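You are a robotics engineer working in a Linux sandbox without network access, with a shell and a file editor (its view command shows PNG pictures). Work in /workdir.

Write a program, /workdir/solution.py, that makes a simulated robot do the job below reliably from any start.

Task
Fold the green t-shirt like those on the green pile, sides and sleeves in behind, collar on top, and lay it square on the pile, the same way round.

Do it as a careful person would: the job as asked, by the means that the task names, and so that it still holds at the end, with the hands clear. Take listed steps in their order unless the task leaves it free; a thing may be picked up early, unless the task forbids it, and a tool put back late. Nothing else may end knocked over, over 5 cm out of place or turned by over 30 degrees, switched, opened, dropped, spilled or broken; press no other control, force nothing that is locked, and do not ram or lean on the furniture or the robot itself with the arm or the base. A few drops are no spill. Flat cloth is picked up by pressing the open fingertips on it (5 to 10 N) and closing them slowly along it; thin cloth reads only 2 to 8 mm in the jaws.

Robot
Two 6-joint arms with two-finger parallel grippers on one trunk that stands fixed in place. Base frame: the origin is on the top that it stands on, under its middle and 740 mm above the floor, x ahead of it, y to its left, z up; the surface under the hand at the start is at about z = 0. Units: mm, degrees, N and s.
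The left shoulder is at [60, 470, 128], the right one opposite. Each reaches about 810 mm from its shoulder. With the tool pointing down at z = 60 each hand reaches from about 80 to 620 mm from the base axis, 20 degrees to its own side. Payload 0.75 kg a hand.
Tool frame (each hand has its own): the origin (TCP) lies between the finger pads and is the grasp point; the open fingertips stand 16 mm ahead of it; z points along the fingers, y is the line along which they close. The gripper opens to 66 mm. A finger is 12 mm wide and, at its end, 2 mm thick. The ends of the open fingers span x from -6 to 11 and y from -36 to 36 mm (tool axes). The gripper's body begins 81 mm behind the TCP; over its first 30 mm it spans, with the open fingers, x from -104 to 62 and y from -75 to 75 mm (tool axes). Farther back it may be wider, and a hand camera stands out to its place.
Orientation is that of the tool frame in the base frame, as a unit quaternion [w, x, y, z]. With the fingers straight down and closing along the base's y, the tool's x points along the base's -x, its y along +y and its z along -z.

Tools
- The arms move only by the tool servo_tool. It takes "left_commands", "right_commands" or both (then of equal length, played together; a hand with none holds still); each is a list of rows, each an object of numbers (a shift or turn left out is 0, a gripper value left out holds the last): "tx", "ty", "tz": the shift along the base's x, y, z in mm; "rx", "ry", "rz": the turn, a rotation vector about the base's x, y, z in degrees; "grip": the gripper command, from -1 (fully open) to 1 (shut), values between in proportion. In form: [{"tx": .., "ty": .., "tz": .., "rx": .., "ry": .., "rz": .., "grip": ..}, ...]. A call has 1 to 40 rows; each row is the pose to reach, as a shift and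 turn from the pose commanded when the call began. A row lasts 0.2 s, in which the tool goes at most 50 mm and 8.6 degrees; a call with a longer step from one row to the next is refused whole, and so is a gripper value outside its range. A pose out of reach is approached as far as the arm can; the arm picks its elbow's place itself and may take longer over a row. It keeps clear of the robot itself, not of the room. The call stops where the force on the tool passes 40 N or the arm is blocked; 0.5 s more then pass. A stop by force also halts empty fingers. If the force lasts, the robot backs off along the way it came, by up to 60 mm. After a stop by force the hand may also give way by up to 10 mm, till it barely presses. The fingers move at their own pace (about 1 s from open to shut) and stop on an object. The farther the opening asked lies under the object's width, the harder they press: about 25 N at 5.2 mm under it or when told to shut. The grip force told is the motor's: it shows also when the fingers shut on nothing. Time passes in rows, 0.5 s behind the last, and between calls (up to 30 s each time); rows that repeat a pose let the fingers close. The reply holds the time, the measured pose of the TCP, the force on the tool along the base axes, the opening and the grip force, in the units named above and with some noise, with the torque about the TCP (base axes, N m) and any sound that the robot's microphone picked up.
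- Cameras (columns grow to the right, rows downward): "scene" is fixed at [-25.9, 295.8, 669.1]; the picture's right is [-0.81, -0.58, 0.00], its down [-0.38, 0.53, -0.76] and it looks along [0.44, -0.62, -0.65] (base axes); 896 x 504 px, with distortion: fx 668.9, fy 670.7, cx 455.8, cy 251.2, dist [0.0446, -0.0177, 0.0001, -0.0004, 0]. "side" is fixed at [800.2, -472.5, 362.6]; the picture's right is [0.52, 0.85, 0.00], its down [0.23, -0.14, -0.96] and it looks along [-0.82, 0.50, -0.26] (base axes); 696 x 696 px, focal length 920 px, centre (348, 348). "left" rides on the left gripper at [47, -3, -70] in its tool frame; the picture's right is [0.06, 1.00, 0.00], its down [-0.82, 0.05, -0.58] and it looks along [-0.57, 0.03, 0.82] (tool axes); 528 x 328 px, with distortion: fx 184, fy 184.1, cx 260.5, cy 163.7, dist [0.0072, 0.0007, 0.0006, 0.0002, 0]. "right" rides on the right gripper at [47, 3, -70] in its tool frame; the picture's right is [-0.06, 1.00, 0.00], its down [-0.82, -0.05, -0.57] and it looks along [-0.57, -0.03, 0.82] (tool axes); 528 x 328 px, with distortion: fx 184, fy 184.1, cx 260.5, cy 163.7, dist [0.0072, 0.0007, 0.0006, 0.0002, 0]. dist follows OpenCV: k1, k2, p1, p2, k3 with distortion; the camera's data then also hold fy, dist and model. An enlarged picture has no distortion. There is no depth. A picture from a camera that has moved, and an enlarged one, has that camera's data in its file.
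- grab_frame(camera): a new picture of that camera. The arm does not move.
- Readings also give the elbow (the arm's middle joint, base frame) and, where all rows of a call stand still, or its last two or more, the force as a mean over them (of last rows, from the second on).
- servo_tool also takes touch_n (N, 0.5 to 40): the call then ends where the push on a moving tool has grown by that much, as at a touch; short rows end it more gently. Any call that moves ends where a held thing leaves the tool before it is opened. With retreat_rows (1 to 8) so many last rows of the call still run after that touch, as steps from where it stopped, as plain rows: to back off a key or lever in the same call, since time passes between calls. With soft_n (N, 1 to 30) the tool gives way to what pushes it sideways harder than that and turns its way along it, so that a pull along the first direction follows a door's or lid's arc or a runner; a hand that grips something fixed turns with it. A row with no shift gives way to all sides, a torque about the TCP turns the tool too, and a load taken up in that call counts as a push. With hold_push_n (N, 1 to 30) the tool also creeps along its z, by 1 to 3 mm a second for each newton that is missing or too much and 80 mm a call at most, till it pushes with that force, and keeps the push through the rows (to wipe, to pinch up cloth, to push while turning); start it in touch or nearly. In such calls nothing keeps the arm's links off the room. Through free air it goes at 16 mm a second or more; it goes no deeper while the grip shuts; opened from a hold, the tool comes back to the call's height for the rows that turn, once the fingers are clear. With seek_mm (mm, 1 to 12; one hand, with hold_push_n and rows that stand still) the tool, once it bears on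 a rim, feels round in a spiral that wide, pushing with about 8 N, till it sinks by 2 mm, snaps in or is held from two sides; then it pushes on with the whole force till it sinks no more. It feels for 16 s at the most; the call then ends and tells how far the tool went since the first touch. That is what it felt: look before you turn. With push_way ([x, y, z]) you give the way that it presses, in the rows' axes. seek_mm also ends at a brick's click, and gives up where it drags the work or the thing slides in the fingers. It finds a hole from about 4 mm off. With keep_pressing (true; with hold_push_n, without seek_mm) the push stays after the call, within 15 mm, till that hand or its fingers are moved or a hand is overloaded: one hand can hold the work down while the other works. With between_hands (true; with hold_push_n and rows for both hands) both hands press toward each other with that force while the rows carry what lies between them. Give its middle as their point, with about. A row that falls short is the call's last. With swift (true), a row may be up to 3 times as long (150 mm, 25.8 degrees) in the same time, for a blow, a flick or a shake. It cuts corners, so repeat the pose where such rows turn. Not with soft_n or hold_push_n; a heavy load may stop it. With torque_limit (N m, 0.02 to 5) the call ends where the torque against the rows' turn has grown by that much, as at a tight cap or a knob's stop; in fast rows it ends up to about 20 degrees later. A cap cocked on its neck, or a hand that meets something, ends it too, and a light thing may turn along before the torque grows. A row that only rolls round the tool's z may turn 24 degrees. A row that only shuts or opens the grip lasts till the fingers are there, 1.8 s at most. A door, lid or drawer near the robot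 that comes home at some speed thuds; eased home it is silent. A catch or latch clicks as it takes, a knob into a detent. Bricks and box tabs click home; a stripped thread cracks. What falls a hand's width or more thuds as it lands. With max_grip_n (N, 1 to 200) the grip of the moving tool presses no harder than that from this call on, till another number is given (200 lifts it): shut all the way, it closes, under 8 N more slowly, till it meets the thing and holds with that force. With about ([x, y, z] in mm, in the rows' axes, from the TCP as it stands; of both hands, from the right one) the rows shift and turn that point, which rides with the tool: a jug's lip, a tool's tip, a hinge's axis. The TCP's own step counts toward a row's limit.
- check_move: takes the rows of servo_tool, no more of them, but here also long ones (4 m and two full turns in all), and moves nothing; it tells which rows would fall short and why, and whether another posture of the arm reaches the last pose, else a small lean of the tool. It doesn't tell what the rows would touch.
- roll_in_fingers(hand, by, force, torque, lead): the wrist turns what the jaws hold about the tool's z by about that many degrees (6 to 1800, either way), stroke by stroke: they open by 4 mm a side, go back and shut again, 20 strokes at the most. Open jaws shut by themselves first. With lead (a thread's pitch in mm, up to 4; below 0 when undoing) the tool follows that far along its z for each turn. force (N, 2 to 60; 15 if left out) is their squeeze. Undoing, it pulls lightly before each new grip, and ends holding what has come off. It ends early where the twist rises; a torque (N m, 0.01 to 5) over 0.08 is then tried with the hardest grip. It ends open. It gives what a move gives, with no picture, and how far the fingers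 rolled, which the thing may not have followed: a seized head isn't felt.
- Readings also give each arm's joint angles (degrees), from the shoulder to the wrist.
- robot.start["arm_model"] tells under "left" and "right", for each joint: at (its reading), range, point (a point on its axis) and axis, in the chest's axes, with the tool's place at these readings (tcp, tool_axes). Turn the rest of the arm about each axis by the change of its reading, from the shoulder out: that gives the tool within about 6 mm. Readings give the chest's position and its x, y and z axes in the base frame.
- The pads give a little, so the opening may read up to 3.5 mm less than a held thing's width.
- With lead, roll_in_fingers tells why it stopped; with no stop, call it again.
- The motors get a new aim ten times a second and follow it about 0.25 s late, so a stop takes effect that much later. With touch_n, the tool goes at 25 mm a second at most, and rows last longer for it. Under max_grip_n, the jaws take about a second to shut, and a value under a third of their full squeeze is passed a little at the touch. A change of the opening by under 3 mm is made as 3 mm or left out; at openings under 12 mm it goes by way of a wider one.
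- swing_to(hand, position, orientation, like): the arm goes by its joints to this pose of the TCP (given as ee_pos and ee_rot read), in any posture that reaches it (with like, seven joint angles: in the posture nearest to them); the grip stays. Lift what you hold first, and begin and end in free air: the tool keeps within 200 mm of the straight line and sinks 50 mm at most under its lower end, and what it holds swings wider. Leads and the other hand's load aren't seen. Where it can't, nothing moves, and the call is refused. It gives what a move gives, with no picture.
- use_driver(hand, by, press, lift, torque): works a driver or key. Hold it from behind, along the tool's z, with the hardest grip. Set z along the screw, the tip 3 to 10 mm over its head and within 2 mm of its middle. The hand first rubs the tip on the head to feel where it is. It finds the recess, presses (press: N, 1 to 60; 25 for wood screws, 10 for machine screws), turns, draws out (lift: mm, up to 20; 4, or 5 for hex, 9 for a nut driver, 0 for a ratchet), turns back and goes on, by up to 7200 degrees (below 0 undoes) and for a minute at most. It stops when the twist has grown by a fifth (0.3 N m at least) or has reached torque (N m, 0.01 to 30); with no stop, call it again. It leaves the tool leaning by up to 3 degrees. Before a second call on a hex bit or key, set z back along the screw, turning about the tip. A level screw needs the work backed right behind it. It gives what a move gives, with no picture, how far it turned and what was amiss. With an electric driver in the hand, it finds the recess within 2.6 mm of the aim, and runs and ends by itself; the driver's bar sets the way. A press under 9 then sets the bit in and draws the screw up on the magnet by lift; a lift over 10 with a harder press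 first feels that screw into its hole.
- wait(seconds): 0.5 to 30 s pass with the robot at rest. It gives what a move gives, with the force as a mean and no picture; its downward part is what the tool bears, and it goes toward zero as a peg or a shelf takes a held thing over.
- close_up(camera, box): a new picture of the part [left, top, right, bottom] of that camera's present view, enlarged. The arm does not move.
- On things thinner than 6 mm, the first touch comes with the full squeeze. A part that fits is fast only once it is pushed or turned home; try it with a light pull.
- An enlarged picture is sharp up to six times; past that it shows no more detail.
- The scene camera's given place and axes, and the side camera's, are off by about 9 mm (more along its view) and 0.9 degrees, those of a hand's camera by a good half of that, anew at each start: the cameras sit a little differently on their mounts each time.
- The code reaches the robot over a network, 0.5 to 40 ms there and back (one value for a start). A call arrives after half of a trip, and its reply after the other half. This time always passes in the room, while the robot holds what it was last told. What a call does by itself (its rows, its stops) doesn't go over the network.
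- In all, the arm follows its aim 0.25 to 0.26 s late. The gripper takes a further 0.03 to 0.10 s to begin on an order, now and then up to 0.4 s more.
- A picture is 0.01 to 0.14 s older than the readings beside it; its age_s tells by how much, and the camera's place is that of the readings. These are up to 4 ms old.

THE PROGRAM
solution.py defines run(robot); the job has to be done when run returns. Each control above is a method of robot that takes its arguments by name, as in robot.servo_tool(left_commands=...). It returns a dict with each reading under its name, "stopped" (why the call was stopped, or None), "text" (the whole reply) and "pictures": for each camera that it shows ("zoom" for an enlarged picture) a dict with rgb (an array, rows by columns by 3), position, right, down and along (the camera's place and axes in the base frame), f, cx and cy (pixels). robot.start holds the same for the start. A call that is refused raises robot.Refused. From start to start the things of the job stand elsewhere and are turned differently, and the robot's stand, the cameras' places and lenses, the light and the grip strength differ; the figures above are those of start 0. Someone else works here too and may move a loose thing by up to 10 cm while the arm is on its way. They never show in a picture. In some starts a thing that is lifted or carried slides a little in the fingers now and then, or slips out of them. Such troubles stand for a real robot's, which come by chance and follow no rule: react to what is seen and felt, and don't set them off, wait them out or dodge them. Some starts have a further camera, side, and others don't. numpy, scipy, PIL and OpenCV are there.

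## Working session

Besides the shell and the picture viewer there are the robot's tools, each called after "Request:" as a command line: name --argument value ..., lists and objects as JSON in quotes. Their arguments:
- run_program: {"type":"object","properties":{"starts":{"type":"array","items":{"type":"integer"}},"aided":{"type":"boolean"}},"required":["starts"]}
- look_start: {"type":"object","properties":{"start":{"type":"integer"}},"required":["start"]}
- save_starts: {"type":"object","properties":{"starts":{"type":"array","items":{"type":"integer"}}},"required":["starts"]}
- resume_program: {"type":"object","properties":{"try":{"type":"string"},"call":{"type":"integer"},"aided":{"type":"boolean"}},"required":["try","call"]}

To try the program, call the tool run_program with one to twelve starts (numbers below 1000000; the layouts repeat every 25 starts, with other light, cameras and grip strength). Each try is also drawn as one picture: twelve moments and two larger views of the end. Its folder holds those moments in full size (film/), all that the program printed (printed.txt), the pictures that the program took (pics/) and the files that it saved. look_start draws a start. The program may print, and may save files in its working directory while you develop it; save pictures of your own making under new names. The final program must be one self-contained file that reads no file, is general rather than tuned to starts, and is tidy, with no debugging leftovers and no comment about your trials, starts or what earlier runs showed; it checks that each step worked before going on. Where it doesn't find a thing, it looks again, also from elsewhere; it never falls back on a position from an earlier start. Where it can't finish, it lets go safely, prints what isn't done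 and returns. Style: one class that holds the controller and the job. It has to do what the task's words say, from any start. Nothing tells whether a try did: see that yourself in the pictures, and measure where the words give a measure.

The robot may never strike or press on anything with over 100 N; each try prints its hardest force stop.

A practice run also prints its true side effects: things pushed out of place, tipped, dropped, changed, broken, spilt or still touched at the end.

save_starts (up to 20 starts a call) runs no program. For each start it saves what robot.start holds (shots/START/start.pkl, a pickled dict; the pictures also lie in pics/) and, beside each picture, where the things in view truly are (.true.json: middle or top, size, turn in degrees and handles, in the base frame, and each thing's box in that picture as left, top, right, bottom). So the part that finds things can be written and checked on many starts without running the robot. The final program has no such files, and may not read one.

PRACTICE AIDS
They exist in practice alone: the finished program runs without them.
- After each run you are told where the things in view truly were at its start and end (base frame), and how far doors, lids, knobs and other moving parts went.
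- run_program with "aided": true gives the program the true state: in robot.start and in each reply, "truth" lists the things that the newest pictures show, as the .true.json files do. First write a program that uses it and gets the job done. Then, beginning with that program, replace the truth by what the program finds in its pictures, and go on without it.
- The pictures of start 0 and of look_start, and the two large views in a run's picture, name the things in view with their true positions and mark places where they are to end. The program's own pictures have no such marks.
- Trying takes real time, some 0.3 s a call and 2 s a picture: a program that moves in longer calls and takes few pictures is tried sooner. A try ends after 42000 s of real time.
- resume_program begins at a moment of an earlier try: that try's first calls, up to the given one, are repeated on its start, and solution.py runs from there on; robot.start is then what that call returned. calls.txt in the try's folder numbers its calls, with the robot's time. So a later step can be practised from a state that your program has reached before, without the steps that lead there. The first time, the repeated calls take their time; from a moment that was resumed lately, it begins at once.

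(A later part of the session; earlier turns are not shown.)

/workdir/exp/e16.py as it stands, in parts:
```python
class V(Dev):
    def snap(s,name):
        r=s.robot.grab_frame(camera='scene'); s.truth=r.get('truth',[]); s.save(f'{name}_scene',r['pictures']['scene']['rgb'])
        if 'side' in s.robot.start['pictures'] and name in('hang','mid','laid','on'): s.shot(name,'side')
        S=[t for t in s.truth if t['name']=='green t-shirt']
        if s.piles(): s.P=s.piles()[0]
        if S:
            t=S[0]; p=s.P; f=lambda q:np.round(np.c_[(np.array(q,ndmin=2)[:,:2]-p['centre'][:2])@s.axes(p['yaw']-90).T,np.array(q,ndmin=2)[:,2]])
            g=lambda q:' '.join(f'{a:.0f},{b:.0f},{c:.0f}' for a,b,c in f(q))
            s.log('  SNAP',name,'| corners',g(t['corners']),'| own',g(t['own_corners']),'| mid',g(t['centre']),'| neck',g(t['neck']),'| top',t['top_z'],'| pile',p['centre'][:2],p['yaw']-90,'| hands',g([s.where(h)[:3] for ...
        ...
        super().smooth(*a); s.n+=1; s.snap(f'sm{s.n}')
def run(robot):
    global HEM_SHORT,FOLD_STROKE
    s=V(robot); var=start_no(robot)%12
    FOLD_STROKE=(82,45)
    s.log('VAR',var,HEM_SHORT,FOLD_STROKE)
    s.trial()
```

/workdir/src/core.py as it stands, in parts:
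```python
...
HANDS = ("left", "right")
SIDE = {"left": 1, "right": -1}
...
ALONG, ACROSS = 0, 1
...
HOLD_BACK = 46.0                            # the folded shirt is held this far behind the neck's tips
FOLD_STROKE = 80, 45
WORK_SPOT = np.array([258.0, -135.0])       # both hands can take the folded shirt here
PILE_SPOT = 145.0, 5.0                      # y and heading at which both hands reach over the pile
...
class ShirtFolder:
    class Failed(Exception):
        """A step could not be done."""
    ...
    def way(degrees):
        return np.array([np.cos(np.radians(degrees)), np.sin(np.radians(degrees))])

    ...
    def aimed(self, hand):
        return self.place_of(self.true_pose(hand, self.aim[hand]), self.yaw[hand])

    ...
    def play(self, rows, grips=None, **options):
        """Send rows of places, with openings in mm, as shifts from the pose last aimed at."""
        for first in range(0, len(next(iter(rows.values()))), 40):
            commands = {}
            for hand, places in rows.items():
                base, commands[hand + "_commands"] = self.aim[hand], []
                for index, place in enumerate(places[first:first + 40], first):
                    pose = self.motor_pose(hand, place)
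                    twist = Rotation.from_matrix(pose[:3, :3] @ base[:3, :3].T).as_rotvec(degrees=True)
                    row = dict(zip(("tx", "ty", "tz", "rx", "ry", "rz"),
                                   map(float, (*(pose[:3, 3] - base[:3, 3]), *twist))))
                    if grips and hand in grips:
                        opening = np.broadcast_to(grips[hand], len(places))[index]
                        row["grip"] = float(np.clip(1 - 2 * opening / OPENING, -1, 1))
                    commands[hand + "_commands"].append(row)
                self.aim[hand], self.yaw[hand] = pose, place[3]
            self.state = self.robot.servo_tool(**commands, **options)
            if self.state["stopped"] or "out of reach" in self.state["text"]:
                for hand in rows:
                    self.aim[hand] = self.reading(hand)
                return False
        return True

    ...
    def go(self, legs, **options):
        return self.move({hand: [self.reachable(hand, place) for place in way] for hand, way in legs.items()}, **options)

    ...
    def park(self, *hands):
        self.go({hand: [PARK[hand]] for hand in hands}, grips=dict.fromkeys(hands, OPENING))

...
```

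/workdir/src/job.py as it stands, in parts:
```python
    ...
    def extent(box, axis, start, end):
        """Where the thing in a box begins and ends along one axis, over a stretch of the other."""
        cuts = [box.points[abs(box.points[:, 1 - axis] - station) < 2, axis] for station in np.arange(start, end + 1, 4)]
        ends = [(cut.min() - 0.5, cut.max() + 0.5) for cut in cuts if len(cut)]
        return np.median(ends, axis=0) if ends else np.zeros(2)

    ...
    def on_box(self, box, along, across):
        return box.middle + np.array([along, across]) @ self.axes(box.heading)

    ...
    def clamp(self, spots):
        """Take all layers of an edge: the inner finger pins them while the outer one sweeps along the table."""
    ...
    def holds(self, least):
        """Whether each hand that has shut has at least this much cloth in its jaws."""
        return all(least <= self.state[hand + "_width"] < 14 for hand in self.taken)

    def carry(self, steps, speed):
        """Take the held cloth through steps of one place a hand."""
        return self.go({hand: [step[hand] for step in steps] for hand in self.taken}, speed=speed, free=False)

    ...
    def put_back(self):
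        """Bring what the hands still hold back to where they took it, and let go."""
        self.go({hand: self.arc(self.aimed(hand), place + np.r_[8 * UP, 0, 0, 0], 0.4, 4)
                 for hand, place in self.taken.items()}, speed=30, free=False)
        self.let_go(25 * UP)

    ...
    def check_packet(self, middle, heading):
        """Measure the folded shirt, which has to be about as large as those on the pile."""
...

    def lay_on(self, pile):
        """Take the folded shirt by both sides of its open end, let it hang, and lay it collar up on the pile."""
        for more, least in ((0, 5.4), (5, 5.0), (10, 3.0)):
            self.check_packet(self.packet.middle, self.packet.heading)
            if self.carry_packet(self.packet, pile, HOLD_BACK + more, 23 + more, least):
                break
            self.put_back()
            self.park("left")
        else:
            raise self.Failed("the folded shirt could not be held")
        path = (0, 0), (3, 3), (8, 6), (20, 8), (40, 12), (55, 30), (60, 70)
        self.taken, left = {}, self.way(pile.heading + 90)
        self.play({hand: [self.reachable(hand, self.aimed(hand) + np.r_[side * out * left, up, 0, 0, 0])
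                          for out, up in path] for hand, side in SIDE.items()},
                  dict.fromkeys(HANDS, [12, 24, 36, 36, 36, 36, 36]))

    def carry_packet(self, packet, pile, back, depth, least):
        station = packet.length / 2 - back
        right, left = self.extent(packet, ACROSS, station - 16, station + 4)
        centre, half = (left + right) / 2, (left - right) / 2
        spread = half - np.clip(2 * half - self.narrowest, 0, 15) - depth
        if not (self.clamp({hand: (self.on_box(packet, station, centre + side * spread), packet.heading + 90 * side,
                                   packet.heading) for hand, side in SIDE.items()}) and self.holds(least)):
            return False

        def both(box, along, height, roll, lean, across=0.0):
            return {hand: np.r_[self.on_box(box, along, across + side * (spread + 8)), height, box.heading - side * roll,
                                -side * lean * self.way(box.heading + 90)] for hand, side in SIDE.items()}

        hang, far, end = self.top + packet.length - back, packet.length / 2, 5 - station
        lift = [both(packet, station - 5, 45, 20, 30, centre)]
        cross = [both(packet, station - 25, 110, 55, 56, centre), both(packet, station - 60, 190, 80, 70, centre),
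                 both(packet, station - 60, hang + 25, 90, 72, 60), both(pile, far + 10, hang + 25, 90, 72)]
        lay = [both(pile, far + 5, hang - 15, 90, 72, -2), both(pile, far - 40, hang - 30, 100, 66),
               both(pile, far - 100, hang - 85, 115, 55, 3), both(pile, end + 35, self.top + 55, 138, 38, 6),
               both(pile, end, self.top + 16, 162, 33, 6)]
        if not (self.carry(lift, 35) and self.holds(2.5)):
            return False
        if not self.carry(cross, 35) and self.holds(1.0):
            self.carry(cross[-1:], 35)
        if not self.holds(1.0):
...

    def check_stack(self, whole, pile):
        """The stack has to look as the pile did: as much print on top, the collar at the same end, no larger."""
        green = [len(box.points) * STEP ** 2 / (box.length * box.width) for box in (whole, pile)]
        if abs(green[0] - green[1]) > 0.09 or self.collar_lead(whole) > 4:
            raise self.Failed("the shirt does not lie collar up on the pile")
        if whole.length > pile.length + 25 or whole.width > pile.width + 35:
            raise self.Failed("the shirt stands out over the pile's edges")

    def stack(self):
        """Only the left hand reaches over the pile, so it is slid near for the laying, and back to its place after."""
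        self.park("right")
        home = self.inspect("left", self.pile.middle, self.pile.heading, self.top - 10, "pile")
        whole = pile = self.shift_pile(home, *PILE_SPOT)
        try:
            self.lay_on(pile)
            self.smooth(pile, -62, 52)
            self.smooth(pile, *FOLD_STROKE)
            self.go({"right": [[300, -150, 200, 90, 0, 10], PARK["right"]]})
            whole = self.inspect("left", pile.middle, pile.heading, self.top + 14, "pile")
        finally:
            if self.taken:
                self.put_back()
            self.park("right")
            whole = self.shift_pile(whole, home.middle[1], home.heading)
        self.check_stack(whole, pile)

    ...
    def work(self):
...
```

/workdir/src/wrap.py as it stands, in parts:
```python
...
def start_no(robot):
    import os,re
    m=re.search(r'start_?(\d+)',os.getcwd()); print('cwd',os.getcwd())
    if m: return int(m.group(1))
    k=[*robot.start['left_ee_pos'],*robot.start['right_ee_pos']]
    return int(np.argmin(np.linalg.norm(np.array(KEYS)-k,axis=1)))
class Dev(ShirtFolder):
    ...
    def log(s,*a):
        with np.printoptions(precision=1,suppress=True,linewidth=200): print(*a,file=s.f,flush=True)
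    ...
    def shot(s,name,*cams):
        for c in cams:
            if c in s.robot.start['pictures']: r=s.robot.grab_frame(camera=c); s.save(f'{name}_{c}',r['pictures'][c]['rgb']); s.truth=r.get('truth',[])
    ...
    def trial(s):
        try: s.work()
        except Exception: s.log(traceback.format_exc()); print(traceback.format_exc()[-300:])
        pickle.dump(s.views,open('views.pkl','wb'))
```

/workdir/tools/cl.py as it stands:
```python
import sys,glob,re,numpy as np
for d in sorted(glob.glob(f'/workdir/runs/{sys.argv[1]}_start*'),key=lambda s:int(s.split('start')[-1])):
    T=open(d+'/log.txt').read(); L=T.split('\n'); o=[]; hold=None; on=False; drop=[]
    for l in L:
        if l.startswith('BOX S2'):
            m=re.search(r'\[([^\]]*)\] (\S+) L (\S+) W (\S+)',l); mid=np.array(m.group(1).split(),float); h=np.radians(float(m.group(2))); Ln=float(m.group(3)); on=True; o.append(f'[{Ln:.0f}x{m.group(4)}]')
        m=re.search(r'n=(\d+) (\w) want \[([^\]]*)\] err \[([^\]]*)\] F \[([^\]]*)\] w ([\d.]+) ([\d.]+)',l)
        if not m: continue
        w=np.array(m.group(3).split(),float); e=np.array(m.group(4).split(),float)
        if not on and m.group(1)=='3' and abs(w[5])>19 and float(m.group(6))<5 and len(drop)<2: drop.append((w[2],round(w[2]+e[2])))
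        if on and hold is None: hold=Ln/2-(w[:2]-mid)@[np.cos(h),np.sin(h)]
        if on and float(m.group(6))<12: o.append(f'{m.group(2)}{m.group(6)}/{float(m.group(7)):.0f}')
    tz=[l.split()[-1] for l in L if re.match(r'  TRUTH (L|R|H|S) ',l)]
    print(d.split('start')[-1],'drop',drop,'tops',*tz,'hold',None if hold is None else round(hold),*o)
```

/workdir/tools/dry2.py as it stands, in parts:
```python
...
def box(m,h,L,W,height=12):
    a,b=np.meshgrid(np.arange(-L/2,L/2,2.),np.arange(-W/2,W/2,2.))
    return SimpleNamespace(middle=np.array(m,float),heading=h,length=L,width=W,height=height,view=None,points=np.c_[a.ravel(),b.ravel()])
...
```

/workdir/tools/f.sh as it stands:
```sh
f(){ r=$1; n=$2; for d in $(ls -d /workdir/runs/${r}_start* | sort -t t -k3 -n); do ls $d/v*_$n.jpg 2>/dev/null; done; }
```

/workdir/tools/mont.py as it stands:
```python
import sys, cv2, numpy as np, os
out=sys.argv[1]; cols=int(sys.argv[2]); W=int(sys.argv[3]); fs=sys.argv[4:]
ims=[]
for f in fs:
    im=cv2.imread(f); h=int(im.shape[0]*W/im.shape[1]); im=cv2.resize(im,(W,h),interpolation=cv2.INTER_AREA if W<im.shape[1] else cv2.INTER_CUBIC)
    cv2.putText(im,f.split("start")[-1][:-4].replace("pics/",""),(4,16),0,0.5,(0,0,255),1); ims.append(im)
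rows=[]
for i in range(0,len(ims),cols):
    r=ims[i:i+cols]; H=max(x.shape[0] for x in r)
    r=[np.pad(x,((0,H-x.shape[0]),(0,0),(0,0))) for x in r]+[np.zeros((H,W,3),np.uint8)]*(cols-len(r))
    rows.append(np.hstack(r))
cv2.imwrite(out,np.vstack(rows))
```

```bash
cd /workdir && python3 - <<'E'
c=open('src/core.py').read()
c=c.replace('''                        opening = np.broadcast_to(grips[hand], len(places))[index]
''','''                        opening = np.take(grips[hand], index, mode="clip")
''')
c=c.replace('''"""Send rows of places, with openings in mm, as shifts from the pose last aimed at."""''','''"""Send rows of places as shifts from the pose last aimed at. Grips are openings in mm; the last one holds."""''')
c=c.replace('''FOLD_STROKE = 80, 45
''','''BITE = 28.0                                 # and this far in from its sides
TAUT = 8.0
RELEASE = {"left": 18.0, "right": 26.0}     # it is let go this high over the pile; the stretched right arm sags
STROKE = {"left": 16.0, "right": 23.0}
''')
open('src/core.py','w').write(c)
j=open('src/job.py').read()
a=j.index('    def lay_on(self'); b=j.index('    def check_stack(self')
j=j[:a]+'''    def lay_on(self, pile):
        """Take the folded shirt by both sides of its open end, let it hang, and lay it collar up on the pile."""
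        for more, least in ((0, 5.4), (4, 5.0), (8, 3.0)):
            self.check_packet(self.packet.middle, self.packet.heading)
            if self.carry_packet(self.packet, pile, HOLD_BACK + more, BITE + more, least):
                break
            self.put_back()
            self.park("left")
        else:
            raise self.Failed("the folded shirt could not be held")
        path = (0, 0), (3, 4), (8, 8), (20, 12), (40, 16), (55, 34), (60, 70)
        self.taken, left = {}, self.way(pile.heading + 90)
        self.go({hand: [self.aimed(hand) + np.r_[side * out * left, up, 0, 0, 0] for out, up in path]
                 for hand, side in SIDE.items()}, grips=dict.fromkeys(HANDS, [12, 24, 36]), free=False)

    def carry_packet(self, packet, pile, back, depth, least):
        station = packet.length / 2 - back
        right, left = self.extent(packet, ACROSS, station - 16, station + 4)
        centre, half = (left + right) / 2, (left - right) / 2
        spread = half - np.clip(2 * half - self.narrowest, 0, 10) - depth
        if not (self.clamp({hand: (self.on_box(packet, station, centre + side * spread), packet.heading + 90 * side,
                                   packet.heading) for hand, side in SIDE.items()}) and self.holds(least)):
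            return False

        def both(box, along, height, roll, lean, across=0.0, release=False):
            return {hand: np.r_[self.on_box(box, along, across + side * (spread + (TAUT if release else 8))),
                                height + release * RELEASE[hand], box.heading - side * roll,
                                -side * lean * self.way(box.heading + 90)] for hand, side in SIDE.items()}

        hang, far, end = self.top + packet.length - back, packet.length / 2, 3 - station
        lift = [both(packet, station - 5, 45, 20, 30, centre)]
        cross = [both(packet, station - 25, 110, 55, 56, centre), both(packet, station - 60, 190, 80, 70, centre),
                 both(packet, station - 60, hang + 32, 90, 72, 60), both(pile, far + 10, hang + 32, 90, 72)]
        lay = [both(pile, far + 5, hang - 15, 90, 72, -2), both(pile, far - 40, hang - 30, 100, 66),
               both(pile, far - 100, hang - 85, 115, 55, 3), both(pile, end + 35, self.top + 38, 138, 38, 5, True),
               both(pile, end, self.top, 162, 33, 5, True)]
        if not (self.carry(lift, 35) and self.holds(least - 0.4)):
            return False
        if not self.carry(cross, 35) and self.holds(1.0):
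            self.carry(cross[-1:], 35)
        if not self.holds(1.0):
            return False
        if not self.carry(lay, 30):
            self.carry(lay[-1:], 30)
        return True

    def smooth(self, pile, along, inner, outer):
        """Stroke across the top, outward on both sides at once."""
        def both(across, above):
            return {hand: [np.r_[self.on_box(pile, along, side * across), self.top + STROKE[hand] + above,
                                 pile.heading - 90 * side, -side * 35 * self.way(pile.heading + 90)]]
                    for hand, side in SIDE.items()}

        self.go(both(100, 90), grips=dict.fromkeys(HANDS, 24))
        self.go(both(inner, 40))
        self.go(both(inner, 0), speed=12)
        if outer > inner:
            self.go(both(outer, 0), speed=8)
        self.go(both(outer + 6, 85))

'''+j[b:]
j=j.replace('''            self.smooth(pile, -62, 52)
            self.smooth(pile, *FOLD_STROKE)
''','''            self.smooth(pile, -62, 48, 74)
            self.smooth(pile, 82, 55, 55)
''')
open('src/job.py','w').write(j)
E
python3 - <<'E'
e=open('/workdir/exp/e16.py').read()
e=e[:e.index('def run(robot)')].replace("if 'side' in s.robot.start['pictures'] and name in('hang','mid','laid','on'): s.shot(name,'side')","if name in('on','sm1'): s.shot(name,'side')")
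open('/workdir/exp/snap.py','w').write(e)
E
cat > exp/e17.py <<'E'
def run(robot):
    global BITE,TAUT
    s=V(robot); var=start_no(robot)%4
    BITE=[28,35][var%2]; TAUT=[8,17][var//2]
    s.log('VAR',var,BITE,TAUT)
    s.trial()
E
cat > tools/build.sh <<'E'
cd /workdir; cat src/core.py src/job.py src/wrap.py exp/snap.py exp/$1.py > solution.py; cat src/core.py src/job.py > /tmp/s.py; printf '\n\ndef run(robot):\n    ShirtFolder(robot).work()\n' >> /tmp/s.py
for p in "247 269 -5" "296 381 -17" "400 289 6" "317 309 25"; do python3 tools/dry2.py $p | tail -2; done
E
bash tools/build.sh e17
```

```text
The shirt lies folded on the pile.
The shirt lies folded on the pile.
The shirt lies folded on the pile.
The shirt lies folded on the pile.
```

Request:
run_program --starts '[102,109,113,115,121,114,120,111,103,118,112,100]' --aided true

```text
start 102: the program ran to its end; ended at 229 s after 145 calls; force stops 0; side effects: none; picture: runs/020_start102/film.png
truly, at the start (base frame, mm): green t-shirt middle [279.0, -100.0, 2.0], its own corners (two of the hem, then the upper outer ends) [[510.0, 67.0, 2.0], [510.0, -266.0, 2.0], [164.0, -352.0, 3.0], [164.0, 152.0, 3.0]], the middle of its top edge [76.0, -100.0, 2.0], 100% lying open; folded green t-shirt middle [247.0, 269.0, 31.0], turned 85.0 degrees; folded green t-shirt middle [249.0, 282.0, 10.0], turned 83.0 degrees
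truly, at the end (base frame, mm): green t-shirt middle [252.0, 270.0, 53.0], its own corners (two of the hem, then the upper outer ends) [[136.0, 220.0, 43.0], [154.0, 320.0, 62.0], [249.0, 243.0, 46.0], [248.0, 311.0, 59.0]], the middle of its top edge [154.0, 300.0, 61.0], 28% lying open; folded green t-shirt middle [247.0, 273.0, 31.0], turned 83.0 degrees; folded green t-shirt middle [246.0, 275.0, 10.0], turned 84.0 degrees
cwd /workdir/runs/020_start102
The shirt lies folded on the pile.

start 109: the program ran to its end; ended at 226 s after 148 calls; force stops 0; side effects: none; picture: runs/020_start109/film.png
truly, at the start (base frame, mm): green t-shirt middle [279.0, -100.0, 2.0], its own corners (two of the hem, then the upper outer ends) [[510.0, 67.0, 2.0], [511.0, -266.0, 2.0], [164.0, -352.0, 3.0], [164.0, 153.0, 3.0]], the middle of its top edge [76.0, -100.0, 2.0], 100% lying open; folded green t-shirt middle [271.0, 291.0, 31.0], turned 74.0 degrees; folded green t-shirt middle [276.0, 299.0, 10.0], turned 71.0 degrees
truly, at the end (base frame, mm): green t-shirt middle [278.0, 284.0, 54.0], its own corners (two of the hem, then the upper outer ends) [[174.0, 287.0, 47.0], [195.0, 338.0, 50.0], [231.0, 242.0, 51.0], [284.0, 326.0, 54.0]], the middle of its top edge [182.0, 329.0, 45.0], 27% lying open; folded green t-shirt middle [273.0, 291.0, 31.0], turned 73.0 degrees; folded green t-shirt middle [274.0, 292.0, 10.0], turned 72.0 degrees
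cwd /workdir/runs/020_start109
The shirt lies folded on the pile.

start 113: the program ran to its end; ended at 227 s after 148 calls; force stops 0; side effects: none; picture: runs/020_start113/film.png
truly, at the start (base frame, mm): green t-shirt middle [279.0, -100.0, 2.0], its own corners (two of the hem, then the upper outer ends) [[510.0, 67.0, 2.0], [510.0, -266.0, 2.0], [164.0, -352.0, 3.0], [164.0, 152.0, 3.0]], the middle of its top edge [76.0, -100.0, 2.0], 100% lying open; folded green t-shirt middle [296.0, 381.0, 31.0], turned 72.0 degrees; folded green t-shirt middle [301.0, 388.0, 10.0], turned 70.0 degrees
truly, at the end (base frame, mm): green t-shirt middle [309.0, 377.0, 54.0], its own corners (two of the hem, then the upper outer ends) [[208.0, 382.0, 46.0], [237.0, 445.0, 56.0], [273.0, 348.0, 54.0], [312.0, 414.0, 52.0]], the middle of its top edge [215.0, 426.0, 48.0], 27% lying open; folded green t-shirt middle [312.0, 376.0, 31.0], turned 69.0 degrees; folded green t-shirt middle [311.0, 373.0, 10.0], turned 68.0 degrees
cwd /workdir/runs/020_start113
The shirt lies folded on the pile.

start 115: the program ran to its end; ended at 229 s after 148 calls; force stops 0; side effects: none; picture: runs/020_start115/film.png
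truly, at the start (base frame, mm): green t-shirt middle [279.0, -100.0, 2.0], its own corners (two of the hem, then the upper outer ends) [[510.0, 67.0, 2.0], [511.0, -266.0, 2.0], [164.0, -352.0, 3.0], [164.0, 153.0, 3.0]], the middle of its top edge [76.0, -100.0, 2.0], 100% lying open; folded green t-shirt middle [287.0, 329.0, 31.0], turned 74.0 degrees; folded green t-shirt middle [292.0, 337.0, 10.0], turned 72.0 degrees
truly, at the end (base frame, mm): green t-shirt middle [300.0, 317.0, 54.0], its own corners (two of the hem, then the upper outer ends) [[195.0, 323.0, 43.0], [244.0, 408.0, 49.0], [260.0, 280.0, 52.0], [301.0, 379.0, 56.0]], the middle of its top edge [199.0, 355.0, 43.0], 27% lying open; folded green t-shirt middle [298.0, 329.0, 31.0], turned 74.0 degrees; folded green t-shirt middle [297.0, 326.0, 10.0], turned 71.0 degrees
cwd /workdir/runs/020_start115
The shirt lies folded on the pile.

start 121: the program ran to its end; ended at 230 s after 145 calls; force stops 0; side effects: none; picture: runs/020_start121/film.png
truly, at the start (base frame, mm): green t-shirt middle [279.0, -100.0, 2.0], its own corners (two of the hem, then the upper outer ends) [[510.0, 67.0, 2.0], [510.0, -266.0, 2.0], [164.0, -352.0, 3.0], [164.0, 152.0, 3.0]], the middle of its top edge [76.0, -100.0, 2.0], 100% lying open; folded green t-shirt middle [261.0, 280.0, 31.0], turned 80.0 degrees; folded green t-shirt middle [265.0, 292.0, 10.0], turned 77.0 degrees
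truly, at the end (base frame, mm): green t-shirt middle [276.0, 284.0, 54.0], its own corners (two of the hem, then the upper outer ends) [[169.0, 266.0, 46.0], [194.0, 345.0, 48.0], [284.0, 291.0, 46.0], [274.0, 315.0, 60.0]], the middle of its top edge [175.0, 322.0, 44.0], 28% lying open; folded green t-shirt middle [273.0, 278.0, 31.0], turned 78.0 degrees; folded green t-shirt middle [272.0, 284.0, 10.0], turned 76.0 degrees
cwd /workdir/runs/020_start121
The shirt lies folded on the pile.

start 114: the program ran to its end; ended at 222 s after 145 calls; force stops 0; side effects: none; picture: runs/020_start114/film.png
truly, at the start (base frame, mm): green t-shirt middle [279.0, -100.0, 2.0], its own corners (two of the hem, then the upper outer ends) [[510.0, 67.0, 2.0], [510.0, -266.0, 2.0], [164.0, -352.0, 3.0], [164.0, 152.0, 3.0]], the middle of its top edge [76.0, -100.0, 2.0], 100% lying open; folded green t-shirt middle [314.0, 266.0, 31.0], turned 88.0 degrees; folded green t-shirt middle [316.0, 277.0, 10.0], turned 85.0 degrees
truly, at the end (base frame, mm): green t-shirt middle [319.0, 262.0, 54.0], its own corners (two of the hem, then the upper outer ends) [[217.0, 226.0, 47.0], [214.0, 302.0, 52.0], [293.0, 225.0, 47.0], [321.0, 297.0, 53.0]], the middle of its top edge [214.0, 258.0, 47.0], 27% lying open; folded green t-shirt middle [317.0, 269.0, 31.0], turned 86.0 degrees; folded green t-shirt middle [315.0, 270.0, 10.0], turned 86.0 degrees
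cwd /workdir/runs/020_start114
The shirt lies folded on the pile.

start 120: the program ran to its end; ended at 228 s after 145 calls; force stops 0; side effects: none; picture: runs/020_start120/film.png
truly, at the start (base frame, mm): green t-shirt middle [279.0, -100.0, 2.0], its own corners (two of the hem, then the upper outer ends) [[510.0, 67.0, 2.0], [510.0, -266.0, 2.0], [164.0, -352.0, 3.0], [164.0, 152.0, 3.0]], the middle of its top edge [76.0, -100.0, 2.0], 100% lying open; folded green t-shirt middle [320.0, 260.0, 31.0], turned 87.0 degrees; folded green t-shirt middle [322.0, 271.0, 10.0], turned 84.0 degrees
truly, at the end (base frame, mm): green t-shirt middle [329.0, 260.0, 54.0], its own corners (two of the hem, then the upper outer ends) [[234.0, 243.0, 46.0], [223.0, 295.0, 51.0], [301.0, 210.0, 51.0], [312.0, 315.0, 55.0]], the middle of its top edge [227.0, 268.0, 43.0], 26% lying open; folded green t-shirt middle [317.0, 261.0, 31.0], turned 84.0 degrees; folded green t-shirt middle [317.0, 267.0, 10.0], turned 84.0 degrees
cwd /workdir/runs/020_start120
The shirt lies folded on the pile.

start 111: the program ran to its end; ended at 231 s after 145 calls; force stops 0; side effects: none; picture: runs/020_start111/film.png
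truly, at the start (base frame, mm): green t-shirt middle [279.0, -100.0, 2.0], its own corners (two of the hem, then the upper outer ends) [[510.0, 67.0, 2.0], [510.0, -266.0, 2.0], [164.0, -352.0, 3.0], [164.0, 152.0, 3.0]], the middle of its top edge [76.0, -100.0, 2.0], 100% lying open; folded green t-shirt middle [305.0, 344.0, 31.0], turned 92.0 degrees; folded green t-shirt middle [306.0, 352.0, 10.0], turned 90.0 degrees
truly, at the end (base frame, mm): green t-shirt middle [310.0, 349.0, 53.0], its own corners (two of the hem, then the upper outer ends) [[212.0, 317.0, 48.0], [208.0, 387.0, 56.0], [289.0, 308.0, 50.0], [310.0, 384.0, 52.0]], the middle of its top edge [202.0, 346.0, 43.0], 28% lying open; folded green t-shirt middle [304.0, 346.0, 31.0], turned 90.0 degrees; folded green t-shirt middle [303.0, 347.0, 10.0], turned 89.0 degrees
cwd /workdir/runs/020_start111
The shirt lies folded on the pile.

start 103: the program ran to its end; ended at 231 s after 145 calls; force stops 0; side effects: none; picture: runs/020_start103/film.png
truly, at the start (base frame, mm): green t-shirt middle [279.0, -100.0, 2.0], its own corners (two of the hem, then the upper outer ends) [[510.0, 67.0, 2.0], [510.0, -266.0, 2.0], [164.0, -352.0, 3.0], [164.0, 152.0, 3.0]], the middle of its top edge [76.0, -100.0, 2.0], 100% lying open; folded green t-shirt middle [350.0, 247.0, 31.0], turned 94.0 degrees; folded green t-shirt middle [348.0, 253.0, 10.0], turned 92.0 degrees
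truly, at the end (base frame, mm): green t-shirt middle [355.0, 248.0, 54.0], its own corners (two of the hem, then the upper outer ends) [[259.0, 222.0, 47.0], [255.0, 265.0, 51.0], [331.0, 194.0, 51.0], [339.0, 292.0, 55.0]], the middle of its top edge [251.0, 249.0, 47.0], 25% lying open; folded green t-shirt middle [354.0, 247.0, 31.0], turned 92.0 degrees; folded green t-shirt middle [351.0, 248.0, 10.0], turned 91.0 degrees
cwd /workdir/runs/020_start103
The shirt lies folded on the pile.

start 118: the program ran to its end; ended at 246 s after 145 calls; force stops 0; side effects: none; picture: runs/020_start118/film.png
truly, at the start (base frame, mm): green t-shirt middle [279.0, -100.0, 2.0], its own corners (two of the hem, then the upper outer ends) [[510.0, 67.0, 2.0], [510.0, -266.0, 2.0], [164.0, -352.0, 3.0], [164.0, 152.0, 3.0]], the middle of its top edge [76.0, -100.0, 2.0], 100% lying open; folded green t-shirt middle [400.0, 289.0, 31.0], turned 96.0 degrees; folded green t-shirt middle [398.0, 293.0, 10.0], turned 94.0 degrees
truly, at the end (base frame, mm): green t-shirt middle [414.0, 302.0, 54.0], its own corners (two of the hem, then the upper outer ends) [[316.0, 241.0, 45.0], [307.0, 335.0, 51.0], [403.0, 271.0, 47.0], [398.0, 335.0, 51.0]], the middle of its top edge [340.0, 289.0, 62.0], 28% lying open; folded green t-shirt middle [409.0, 297.0, 31.0], turned 96.0 degrees; folded green t-shirt middle [405.0, 294.0, 10.0], turned 94.0 degrees
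cwd /workdir/runs/020_start118
The shirt lies folded on the pile.

start 112: the program ran to its end; ended at 239 s after 155 calls; force stops 0; side effects: none; picture: runs/020_start112/film.png
truly, at the start (base frame, mm): green t-shirt middle [279.0, -100.0, 2.0], its own corners (two of the hem, then the upper outer ends) [[510.0, 67.0, 2.0], [511.0, -266.0, 2.0], [164.0, -352.0, 3.0], [164.0, 153.0, 3.0]], the middle of its top edge [76.0, -100.0, 2.0], 100% lying open; folded green t-shirt middle [388.0, 244.0, 31.0], turned 103.0 degrees; folded green t-shirt middle [386.0, 246.0, 10.0], turned 100.0 degrees
truly, at the end (base frame, mm): green t-shirt middle [412.0, 263.0, 52.0], its own corners (two of the hem, then the upper outer ends) [[326.0, 196.0, 44.0], [294.0, 278.0, 46.0], [406.0, 213.0, 51.0], [384.0, 312.0, 56.0]], the middle of its top edge [314.0, 253.0, 48.0], 29% lying open; folded green t-shirt middle [402.0, 246.0, 31.0], turned 104.0 degrees; folded green t-shirt middle [399.0, 243.0, 10.0], turned 103.0 degrees
cwd /workdir/runs/020_start112
The shirt lies folded on the pile.

start 100: the program ran to its end; ended at 232 s after 145 calls; force stops 0; side effects: none; picture: runs/020_start100/film.png
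truly, at the start (base frame, mm): green t-shirt middle [279.0, -100.0, 2.0], its own corners (two of the hem, then the upper outer ends) [[510.0, 67.0, 2.0], [510.0, -266.0, 2.0], [164.0, -352.0, 3.0], [164.0, 152.0, 3.0]], the middle of its top edge [76.0, -100.0, 2.0], 100% lying open; folded green t-shirt middle [388.0, 282.0, 31.0], turned 80.0 degrees; folded green t-shirt middle [391.0, 294.0, 10.0], turned 77.0 degrees
truly, at the end (base frame, mm): green t-shirt middle [384.0, 283.0, 54.0], its own corners (two of the hem, then the upper outer ends) [[284.0, 265.0, 48.0], [280.0, 335.0, 52.0], [373.0, 255.0, 47.0], [394.0, 308.0, 50.0]], the middle of its top edge [282.0, 289.0, 53.0], 26% lying open; folded green t-shirt middle [375.0, 283.0, 31.0], turned 79.0 degrees; folded green t-shirt middle [376.0, 288.0, 10.0], turned 77.0 degrees
cwd /workdir/runs/020_start100
The shirt lies folded on the pile.
```

```bash
cd /workdir && . tools/f.sh; cat > tools/sn.py <<'E'
import sys,glob,re,numpy as np
for d in sorted(glob.glob(f'/workdir/runs/{sys.argv[1]}_start*'),key=lambda d:int(d.split('start')[1])):
    L=open(d+'/log.txt').read().split('\n'); g=lambda k:[l for l in L if l.startswith(k)]
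    out=f"{d.split('start')[1]} {g('VAR')[0][4:]} T{g('TOP')[0][4:6]} "+re.sub(r'.*L (\d+)\S* W (\d+).*',r'\1x\2',g('BOX S2')[-1])+' '+'W'*len(g('WEAK'))
    p0=None
    for l in g('  SNAP'):
        f=l.split('|'); name=f[0].split()[1]; P=lambda s:np.array([[float(x) for x in p.split(',')] for p in s.split()[1:]])
        pile=np.array([float(x) for x in re.findall(r'-?\d+\.?\d*',f[6])]); 
        if p0 is None: p0=pile; out+=f' x{pile[0]:.0f}'
        if name not in sys.argv[2:]: continue
        c=P(f[1]); n=P(f[4])[0]; c=c[np.argsort(c[:,0])]; near,far=c[:2],c[2:]
        out+=f"\n    {name:4s} near {near[:,0].mean():4.0f} [{near[:,1].min():4.0f} {near[:,1].max():4.0f}] far {far[:,0].mean():4.0f} [{far[:,1].min():4.0f} {far[:,1].max():4.0f}] neck {n[0]:4.0f},{n[1]:3.0f},{n[2]:3.0f} top{f[5][4:7]} moved {np.linalg.norm((pile-p0)[:2]):.0f}"+(f[7] if name=='laid' else '')
    print(out)
E
python3 tools/sn.py 020 laid on sm1 sm2; python3 tools/cl.py 020 | sed 's/drop.*hold//'; grep -h "leant\|blocked\|limit" runs/020*/log.txt; python3 tools/mont.py view/a.jpg 4 400 $(f 020 sm_top)
```

```text
100 0 28 8 T41 224x189  x380
    laid near  -89 [ -76   60] far   98 [ -82   96] neck  -56,  8, 79 top 97 moved 0 hands -68,65,64 -64,-67,57
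    on   near  -92 [ -87   78] far   98 [ -82   96] neck  -62,  5, 71 top 89 moved 0
    sm1  near  -93 [-100   80] far   98 [ -82   96] neck  -93,-12, 53 top 79 moved 0
    sm2  near  -93 [-100   80] far   98 [ -81   96] neck  -93,-12, 53 top 77 moved 0
102 2 28 17 T41 222x198  x251
    laid near  -90 [ -76   96] far   94 [ -95   93] neck  -69, 19, 65 top 10 moved 0 hands -57,88,69 -61,-68,67
    on   near  -86 [-116   90] far   95 [ -96   93] neck  -82, 14, 67 top 77 moved 0
    sm1  near  -86 [-118  101] far   95 [ -96   93] neck  -95, 16, 61 top 75 moved 0
    sm2  near  -86 [-118  101] far   96 [ -95   94] neck  -96, 16, 61 top 74 moved 0
103 3 35 17 T41 227x180  x358
    laid near  -76 [ -74   76] far   92 [ -87   89] neck  -74, -4, 93 top 99 moved 0 hands -63,64,68 -67,-52,58
    on   near  -92 [ -89   78] far   92 [ -89   88] neck  -84, -4, 79 top 92 moved 0
    sm1  near  -97 [ -90   96] far   92 [ -89   88] neck -103,  6, 47 top 75 moved 0
    sm2  near  -97 [ -89   96] far   93 [ -89   89] neck -103,  6, 47 top 73 moved 0
109 1 35 8 T37 222x181  x262
    laid near  -80 [ -64   62] far  100 [-101   77] neck  -70, -0, 80 top 10 moved 0 hands -59,55,67 -57,-51,65
    on   near  -90 [ -93   75] far  102 [-101   77] neck  -76,  2, 71 top 81 moved 0
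    sm1  near  -92 [ -97   92] far   98 [ -99   79] neck  -98, 10, 46 top 77 moved 0
    sm2  near  -92 [ -97   92] far   99 [ -98   77] neck  -98, 10, 46 top 74 moved 0
111 3 35 17 T43 229x182  x317
    laid near  -86 [ -79   67] far  102 [ -89   98] neck  -68, 20, 63 top 11 moved 0 hands -71,70,70 -68,-69,60
    on   near  -93 [ -96   83] far  102 [ -90   98] neck  -76, 20, 47 top 77 moved 0
    sm1  near  -92 [ -99   96] far  102 [ -90   97] neck -101,  0, 43 top 74 moved 0
    sm2  near  -92 [ -99   96] far  102 [ -90   97] neck -101,  0, 43 top 73 moved 0
112 0 28 8 T39 232x191  x410
    laid near  -89 [ -58   71] far  110 [ -81  105] neck  -73, 34, 49 top 89 moved 1 hands -69,78,60 -69,-59,51
    on   near  -82 [ -89  100] far  111 [ -81  105] neck  -72, 34, 48 top 89 moved 1
    sm1  near  -86 [ -94  104] far  110 [ -80  104] neck  -83, 28, 48 top 71 moved 1
    sm2  near  -86 [ -94  103] far  110 [ -81  104] neck  -83, 28, 48 top 70 moved 1
113 1 35 8 T39 224x191  x271
    laid near  -83 [ -69   80] far   88 [-101   88] neck  -81,  8, 89 top 10 moved 0 hands -65,62,68 -66,-50,71
    on   near  -98 [ -77   87] far   88 [-101   88] neck  -92, 13, 69 top 79 moved 0
    sm1  near  -98 [ -87  103] far   88 [-101   87] neck -108, 13, 48 top 75 moved 0
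    sm2  near  -98 [ -87  103] far   88 [-101   87] neck -108, 13, 48 top 75 moved 0
114 2 28 17 T39 219x190  x316
    laid near  -82 [ -90   92] far   92 [ -97   93] neck  -76,  7, 60 top 99 moved 0 hands -64,80,65 -57,-67,64
    on   near  -99 [-104   81] far   93 [ -97   93] neck  -88,  0, 48 top 81 moved 0
    sm1  near -100 [-109   82] far   90 [ -97   91] neck -103,-22, 46 top 83 moved 0
    sm2  near -100 [-108   82] far   90 [ -97   91] neck -102,-22, 47 top 79 moved 0
115 3 35 17 T39 220x185  x272
    laid near  -85 [ -79   79] far   94 [-100   77] neck  -84, 12, 75 top 91 moved 0 hands -58,71,68 -60,-65,64
    on   near  -93 [ -94   83] far   96 [-100   77] neck  -89,  6, 59 top 84 moved 0
    sm1  near  -90 [-105   91] far   94 [-100   76] neck -102, -3, 43 top 76 moved 0
    sm2  near  -90 [-105   91] far   95 [-100   73] neck -102, -2, 43 top 74 moved 0
118 2 28 17 T37 222x195  x422
    laid near  -82 [ -85   96] far  100 [ -87  102] neck  -51,  4, 54 top 87 moved 0 hands -60,78,59 -59,-71,55
    on   near  -92 [-104   85] far  100 [ -86  102] neck  -53,  2, 52 top 86 moved 0
    sm1  near  -92 [-105  101] far  101 [ -87  102] neck  -68,  1, 62 top 75 moved 1
    sm2  near  -92 [-105  101] far  101 [ -86  102] neck  -68, -0, 62 top 74 moved 1
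120 0 28 8 T43 221x179  x320
    laid near  -80 [ -70   75] far  100 [ -79   85] neck  -65, 16, 61 top 89 moved 0 hands -65,64,69 -62,-62,57
    on   near  -88 [ -85   73] far  102 [ -80   85] neck  -65, 14, 57 top 88 moved 0
    sm1  near  -85 [ -97   91] far  101 [ -80   85] neck  -91, -3, 43 top 88 moved 0
    sm2  near  -85 [ -98   91] far  100 [ -79   93] neck  -91, -3, 43 top 78 moved 0
121 1 35 8 T43 230x191  x256
    laid near  -71 [ -80   74] far  100 [ -96   82] neck  -86, 11, 90 top 12 moved 0 hands -66,65,72 -69,-49,73
    on   near  -93 [ -92   84] far   99 [ -97   82] neck  -94, 13, 59 top 87 moved 0
    sm1  near  -98 [ -86  103] far   98 [ -94   83] neck -105, 23, 44 top 80 moved 0
    sm2  near  -98 [ -86  104] far   97 [ -94   82] neck -105, 23, 44 top 77 moved 0
100  46 [224x189.0] l7.7/9 r7.0/18 l7.0/8 r6.6/17 l6.8/7 r6.2/16 l7.5/8 r6.4/16
102  46 [222x198.5] l7.6/11 r7.9/12 l6.8/10 r7.2/10 l6.5/9 r6.8/8 l7.2/11 r7.2/10
103  46 [228x180.6] l8.0/12 r8.4/27 l7.1/11 r8.0/26 l6.9/10 r7.8/26 l7.3/11 r8.0/26
109  46 [222x181.0] l8.1/20 r7.6/23 l7.6/19 r7.1/22 l7.4/18 r6.9/22 l7.4/18 r7.1/22
111  46 [230x182.1] l7.3/16 r7.6/12 l6.3/13 r7.3/10 l6.3/13 r6.9/10 l6.6/14 r7.3/11
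112  46 [232x191.0] l7.3/19 r7.0/17 l6.5/16 r6.5/16 l6.2/15 r6.5/15 l6.5/15 r6.2/15
113  46 [224x191.0] l6.9/17 r8.1/23 l6.6/16 r7.8/23 l6.6/15 r7.8/22 l6.9/16 r7.8/22
114  46 [219x190.4] l7.0/13 r8.8/19 l6.6/11 r8.0/17 l6.2/11 r7.8/16 l6.8/12 r8.4/18
115  46 [220x185.0] l8.8/17 r7.2/17 l8.2/16 r7.0/17 l8.0/15 r6.8/16 l8.2/15 r7.1/17
118  46 [222x195.0] l6.3/25 r8.0/14 l5.9/25 r7.1/11 l5.7/24 r7.0/11 l6.0/25 r7.1/11
120  46 [222x179.4] l8.3/10 r8.1/12 l7.4/7 r7.6/11 l7.2/6 r7.4/10 l7.4/7 r7.6/11
121  46 [230x191.0] l8.2/16 r8.6/22 l7.8/15 r8.2/21 l7.4/15 r7.8/21 l7.8/16 r8.2/21
```

View /workdir/view/a.jpg

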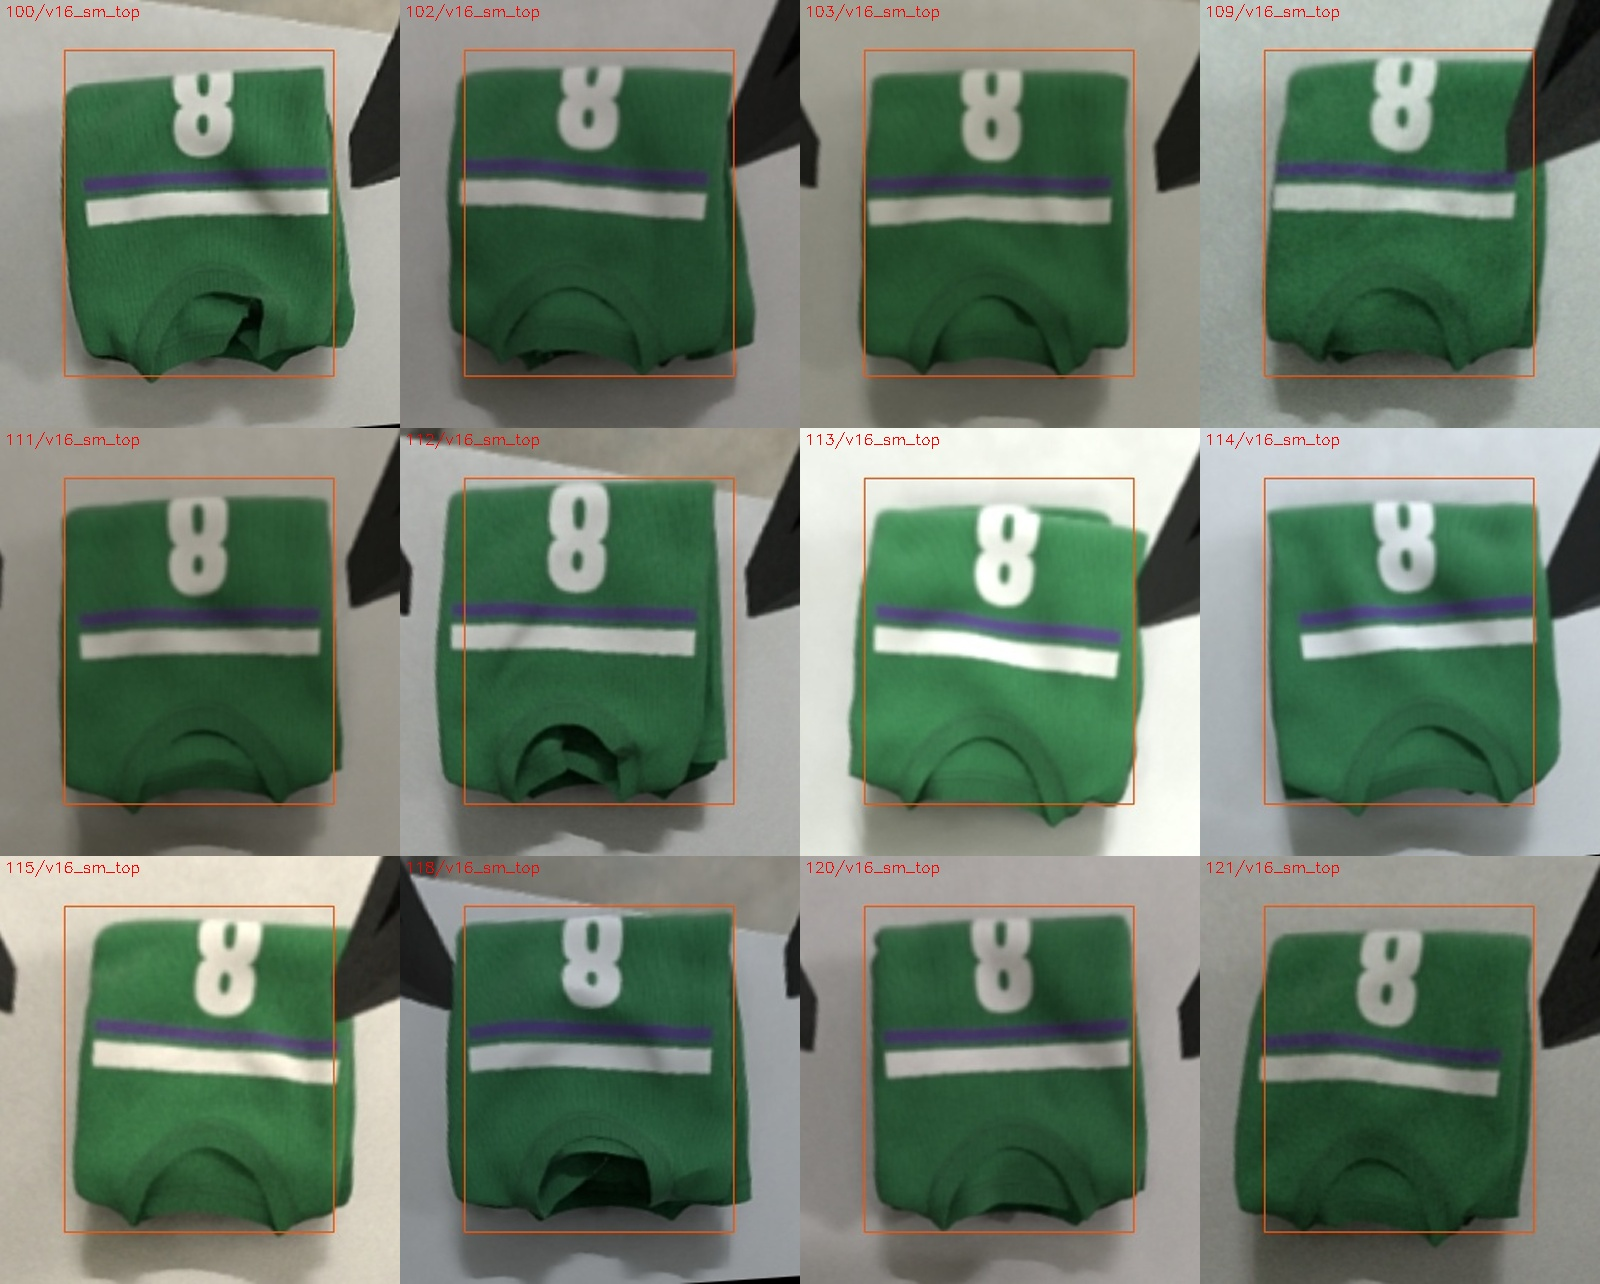

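```bash
cd /workdir && python3 tools/mont.py view/a.jpg 6 290 $(for k in R H S2; do for n in 102 112 121 109 100 114; do ls runs/020_start$n/v*_${k}_top.jpg | tail -1; done; done); grep -h STRIP runs/020_start{102,112,121,109,100,114}/log.txt
```

```text
STRIP [295.  -87.2] -0.7 L 452.0 W [187. 185. 179. 179. 183. 185. 189.]
STRIP [288.8 -92.9] -0.5 L 456.3 W [183.  179.1 176.9 181.  183.  187.  189. ]
STRIP [292.3 -90.1] 0.5 L 460.4 W [187.  183.1 177.1 175.1 179.1 181.  185. ]
STRIP [294.7 -94.4] 0.9 L 457.9 W [179.3 177.  171.3 169.3 171.  173.3 171.4]
STRIP [ 290.9 -101.7] -1.6 L 457.1 W [181. 179. 175. 173. 175. 179. 185.]
STRIP [295.7 -97.1] 1.7 L 457.4 W [191.2 187.2 179.3 183.2 185.  187.  189.2]
```

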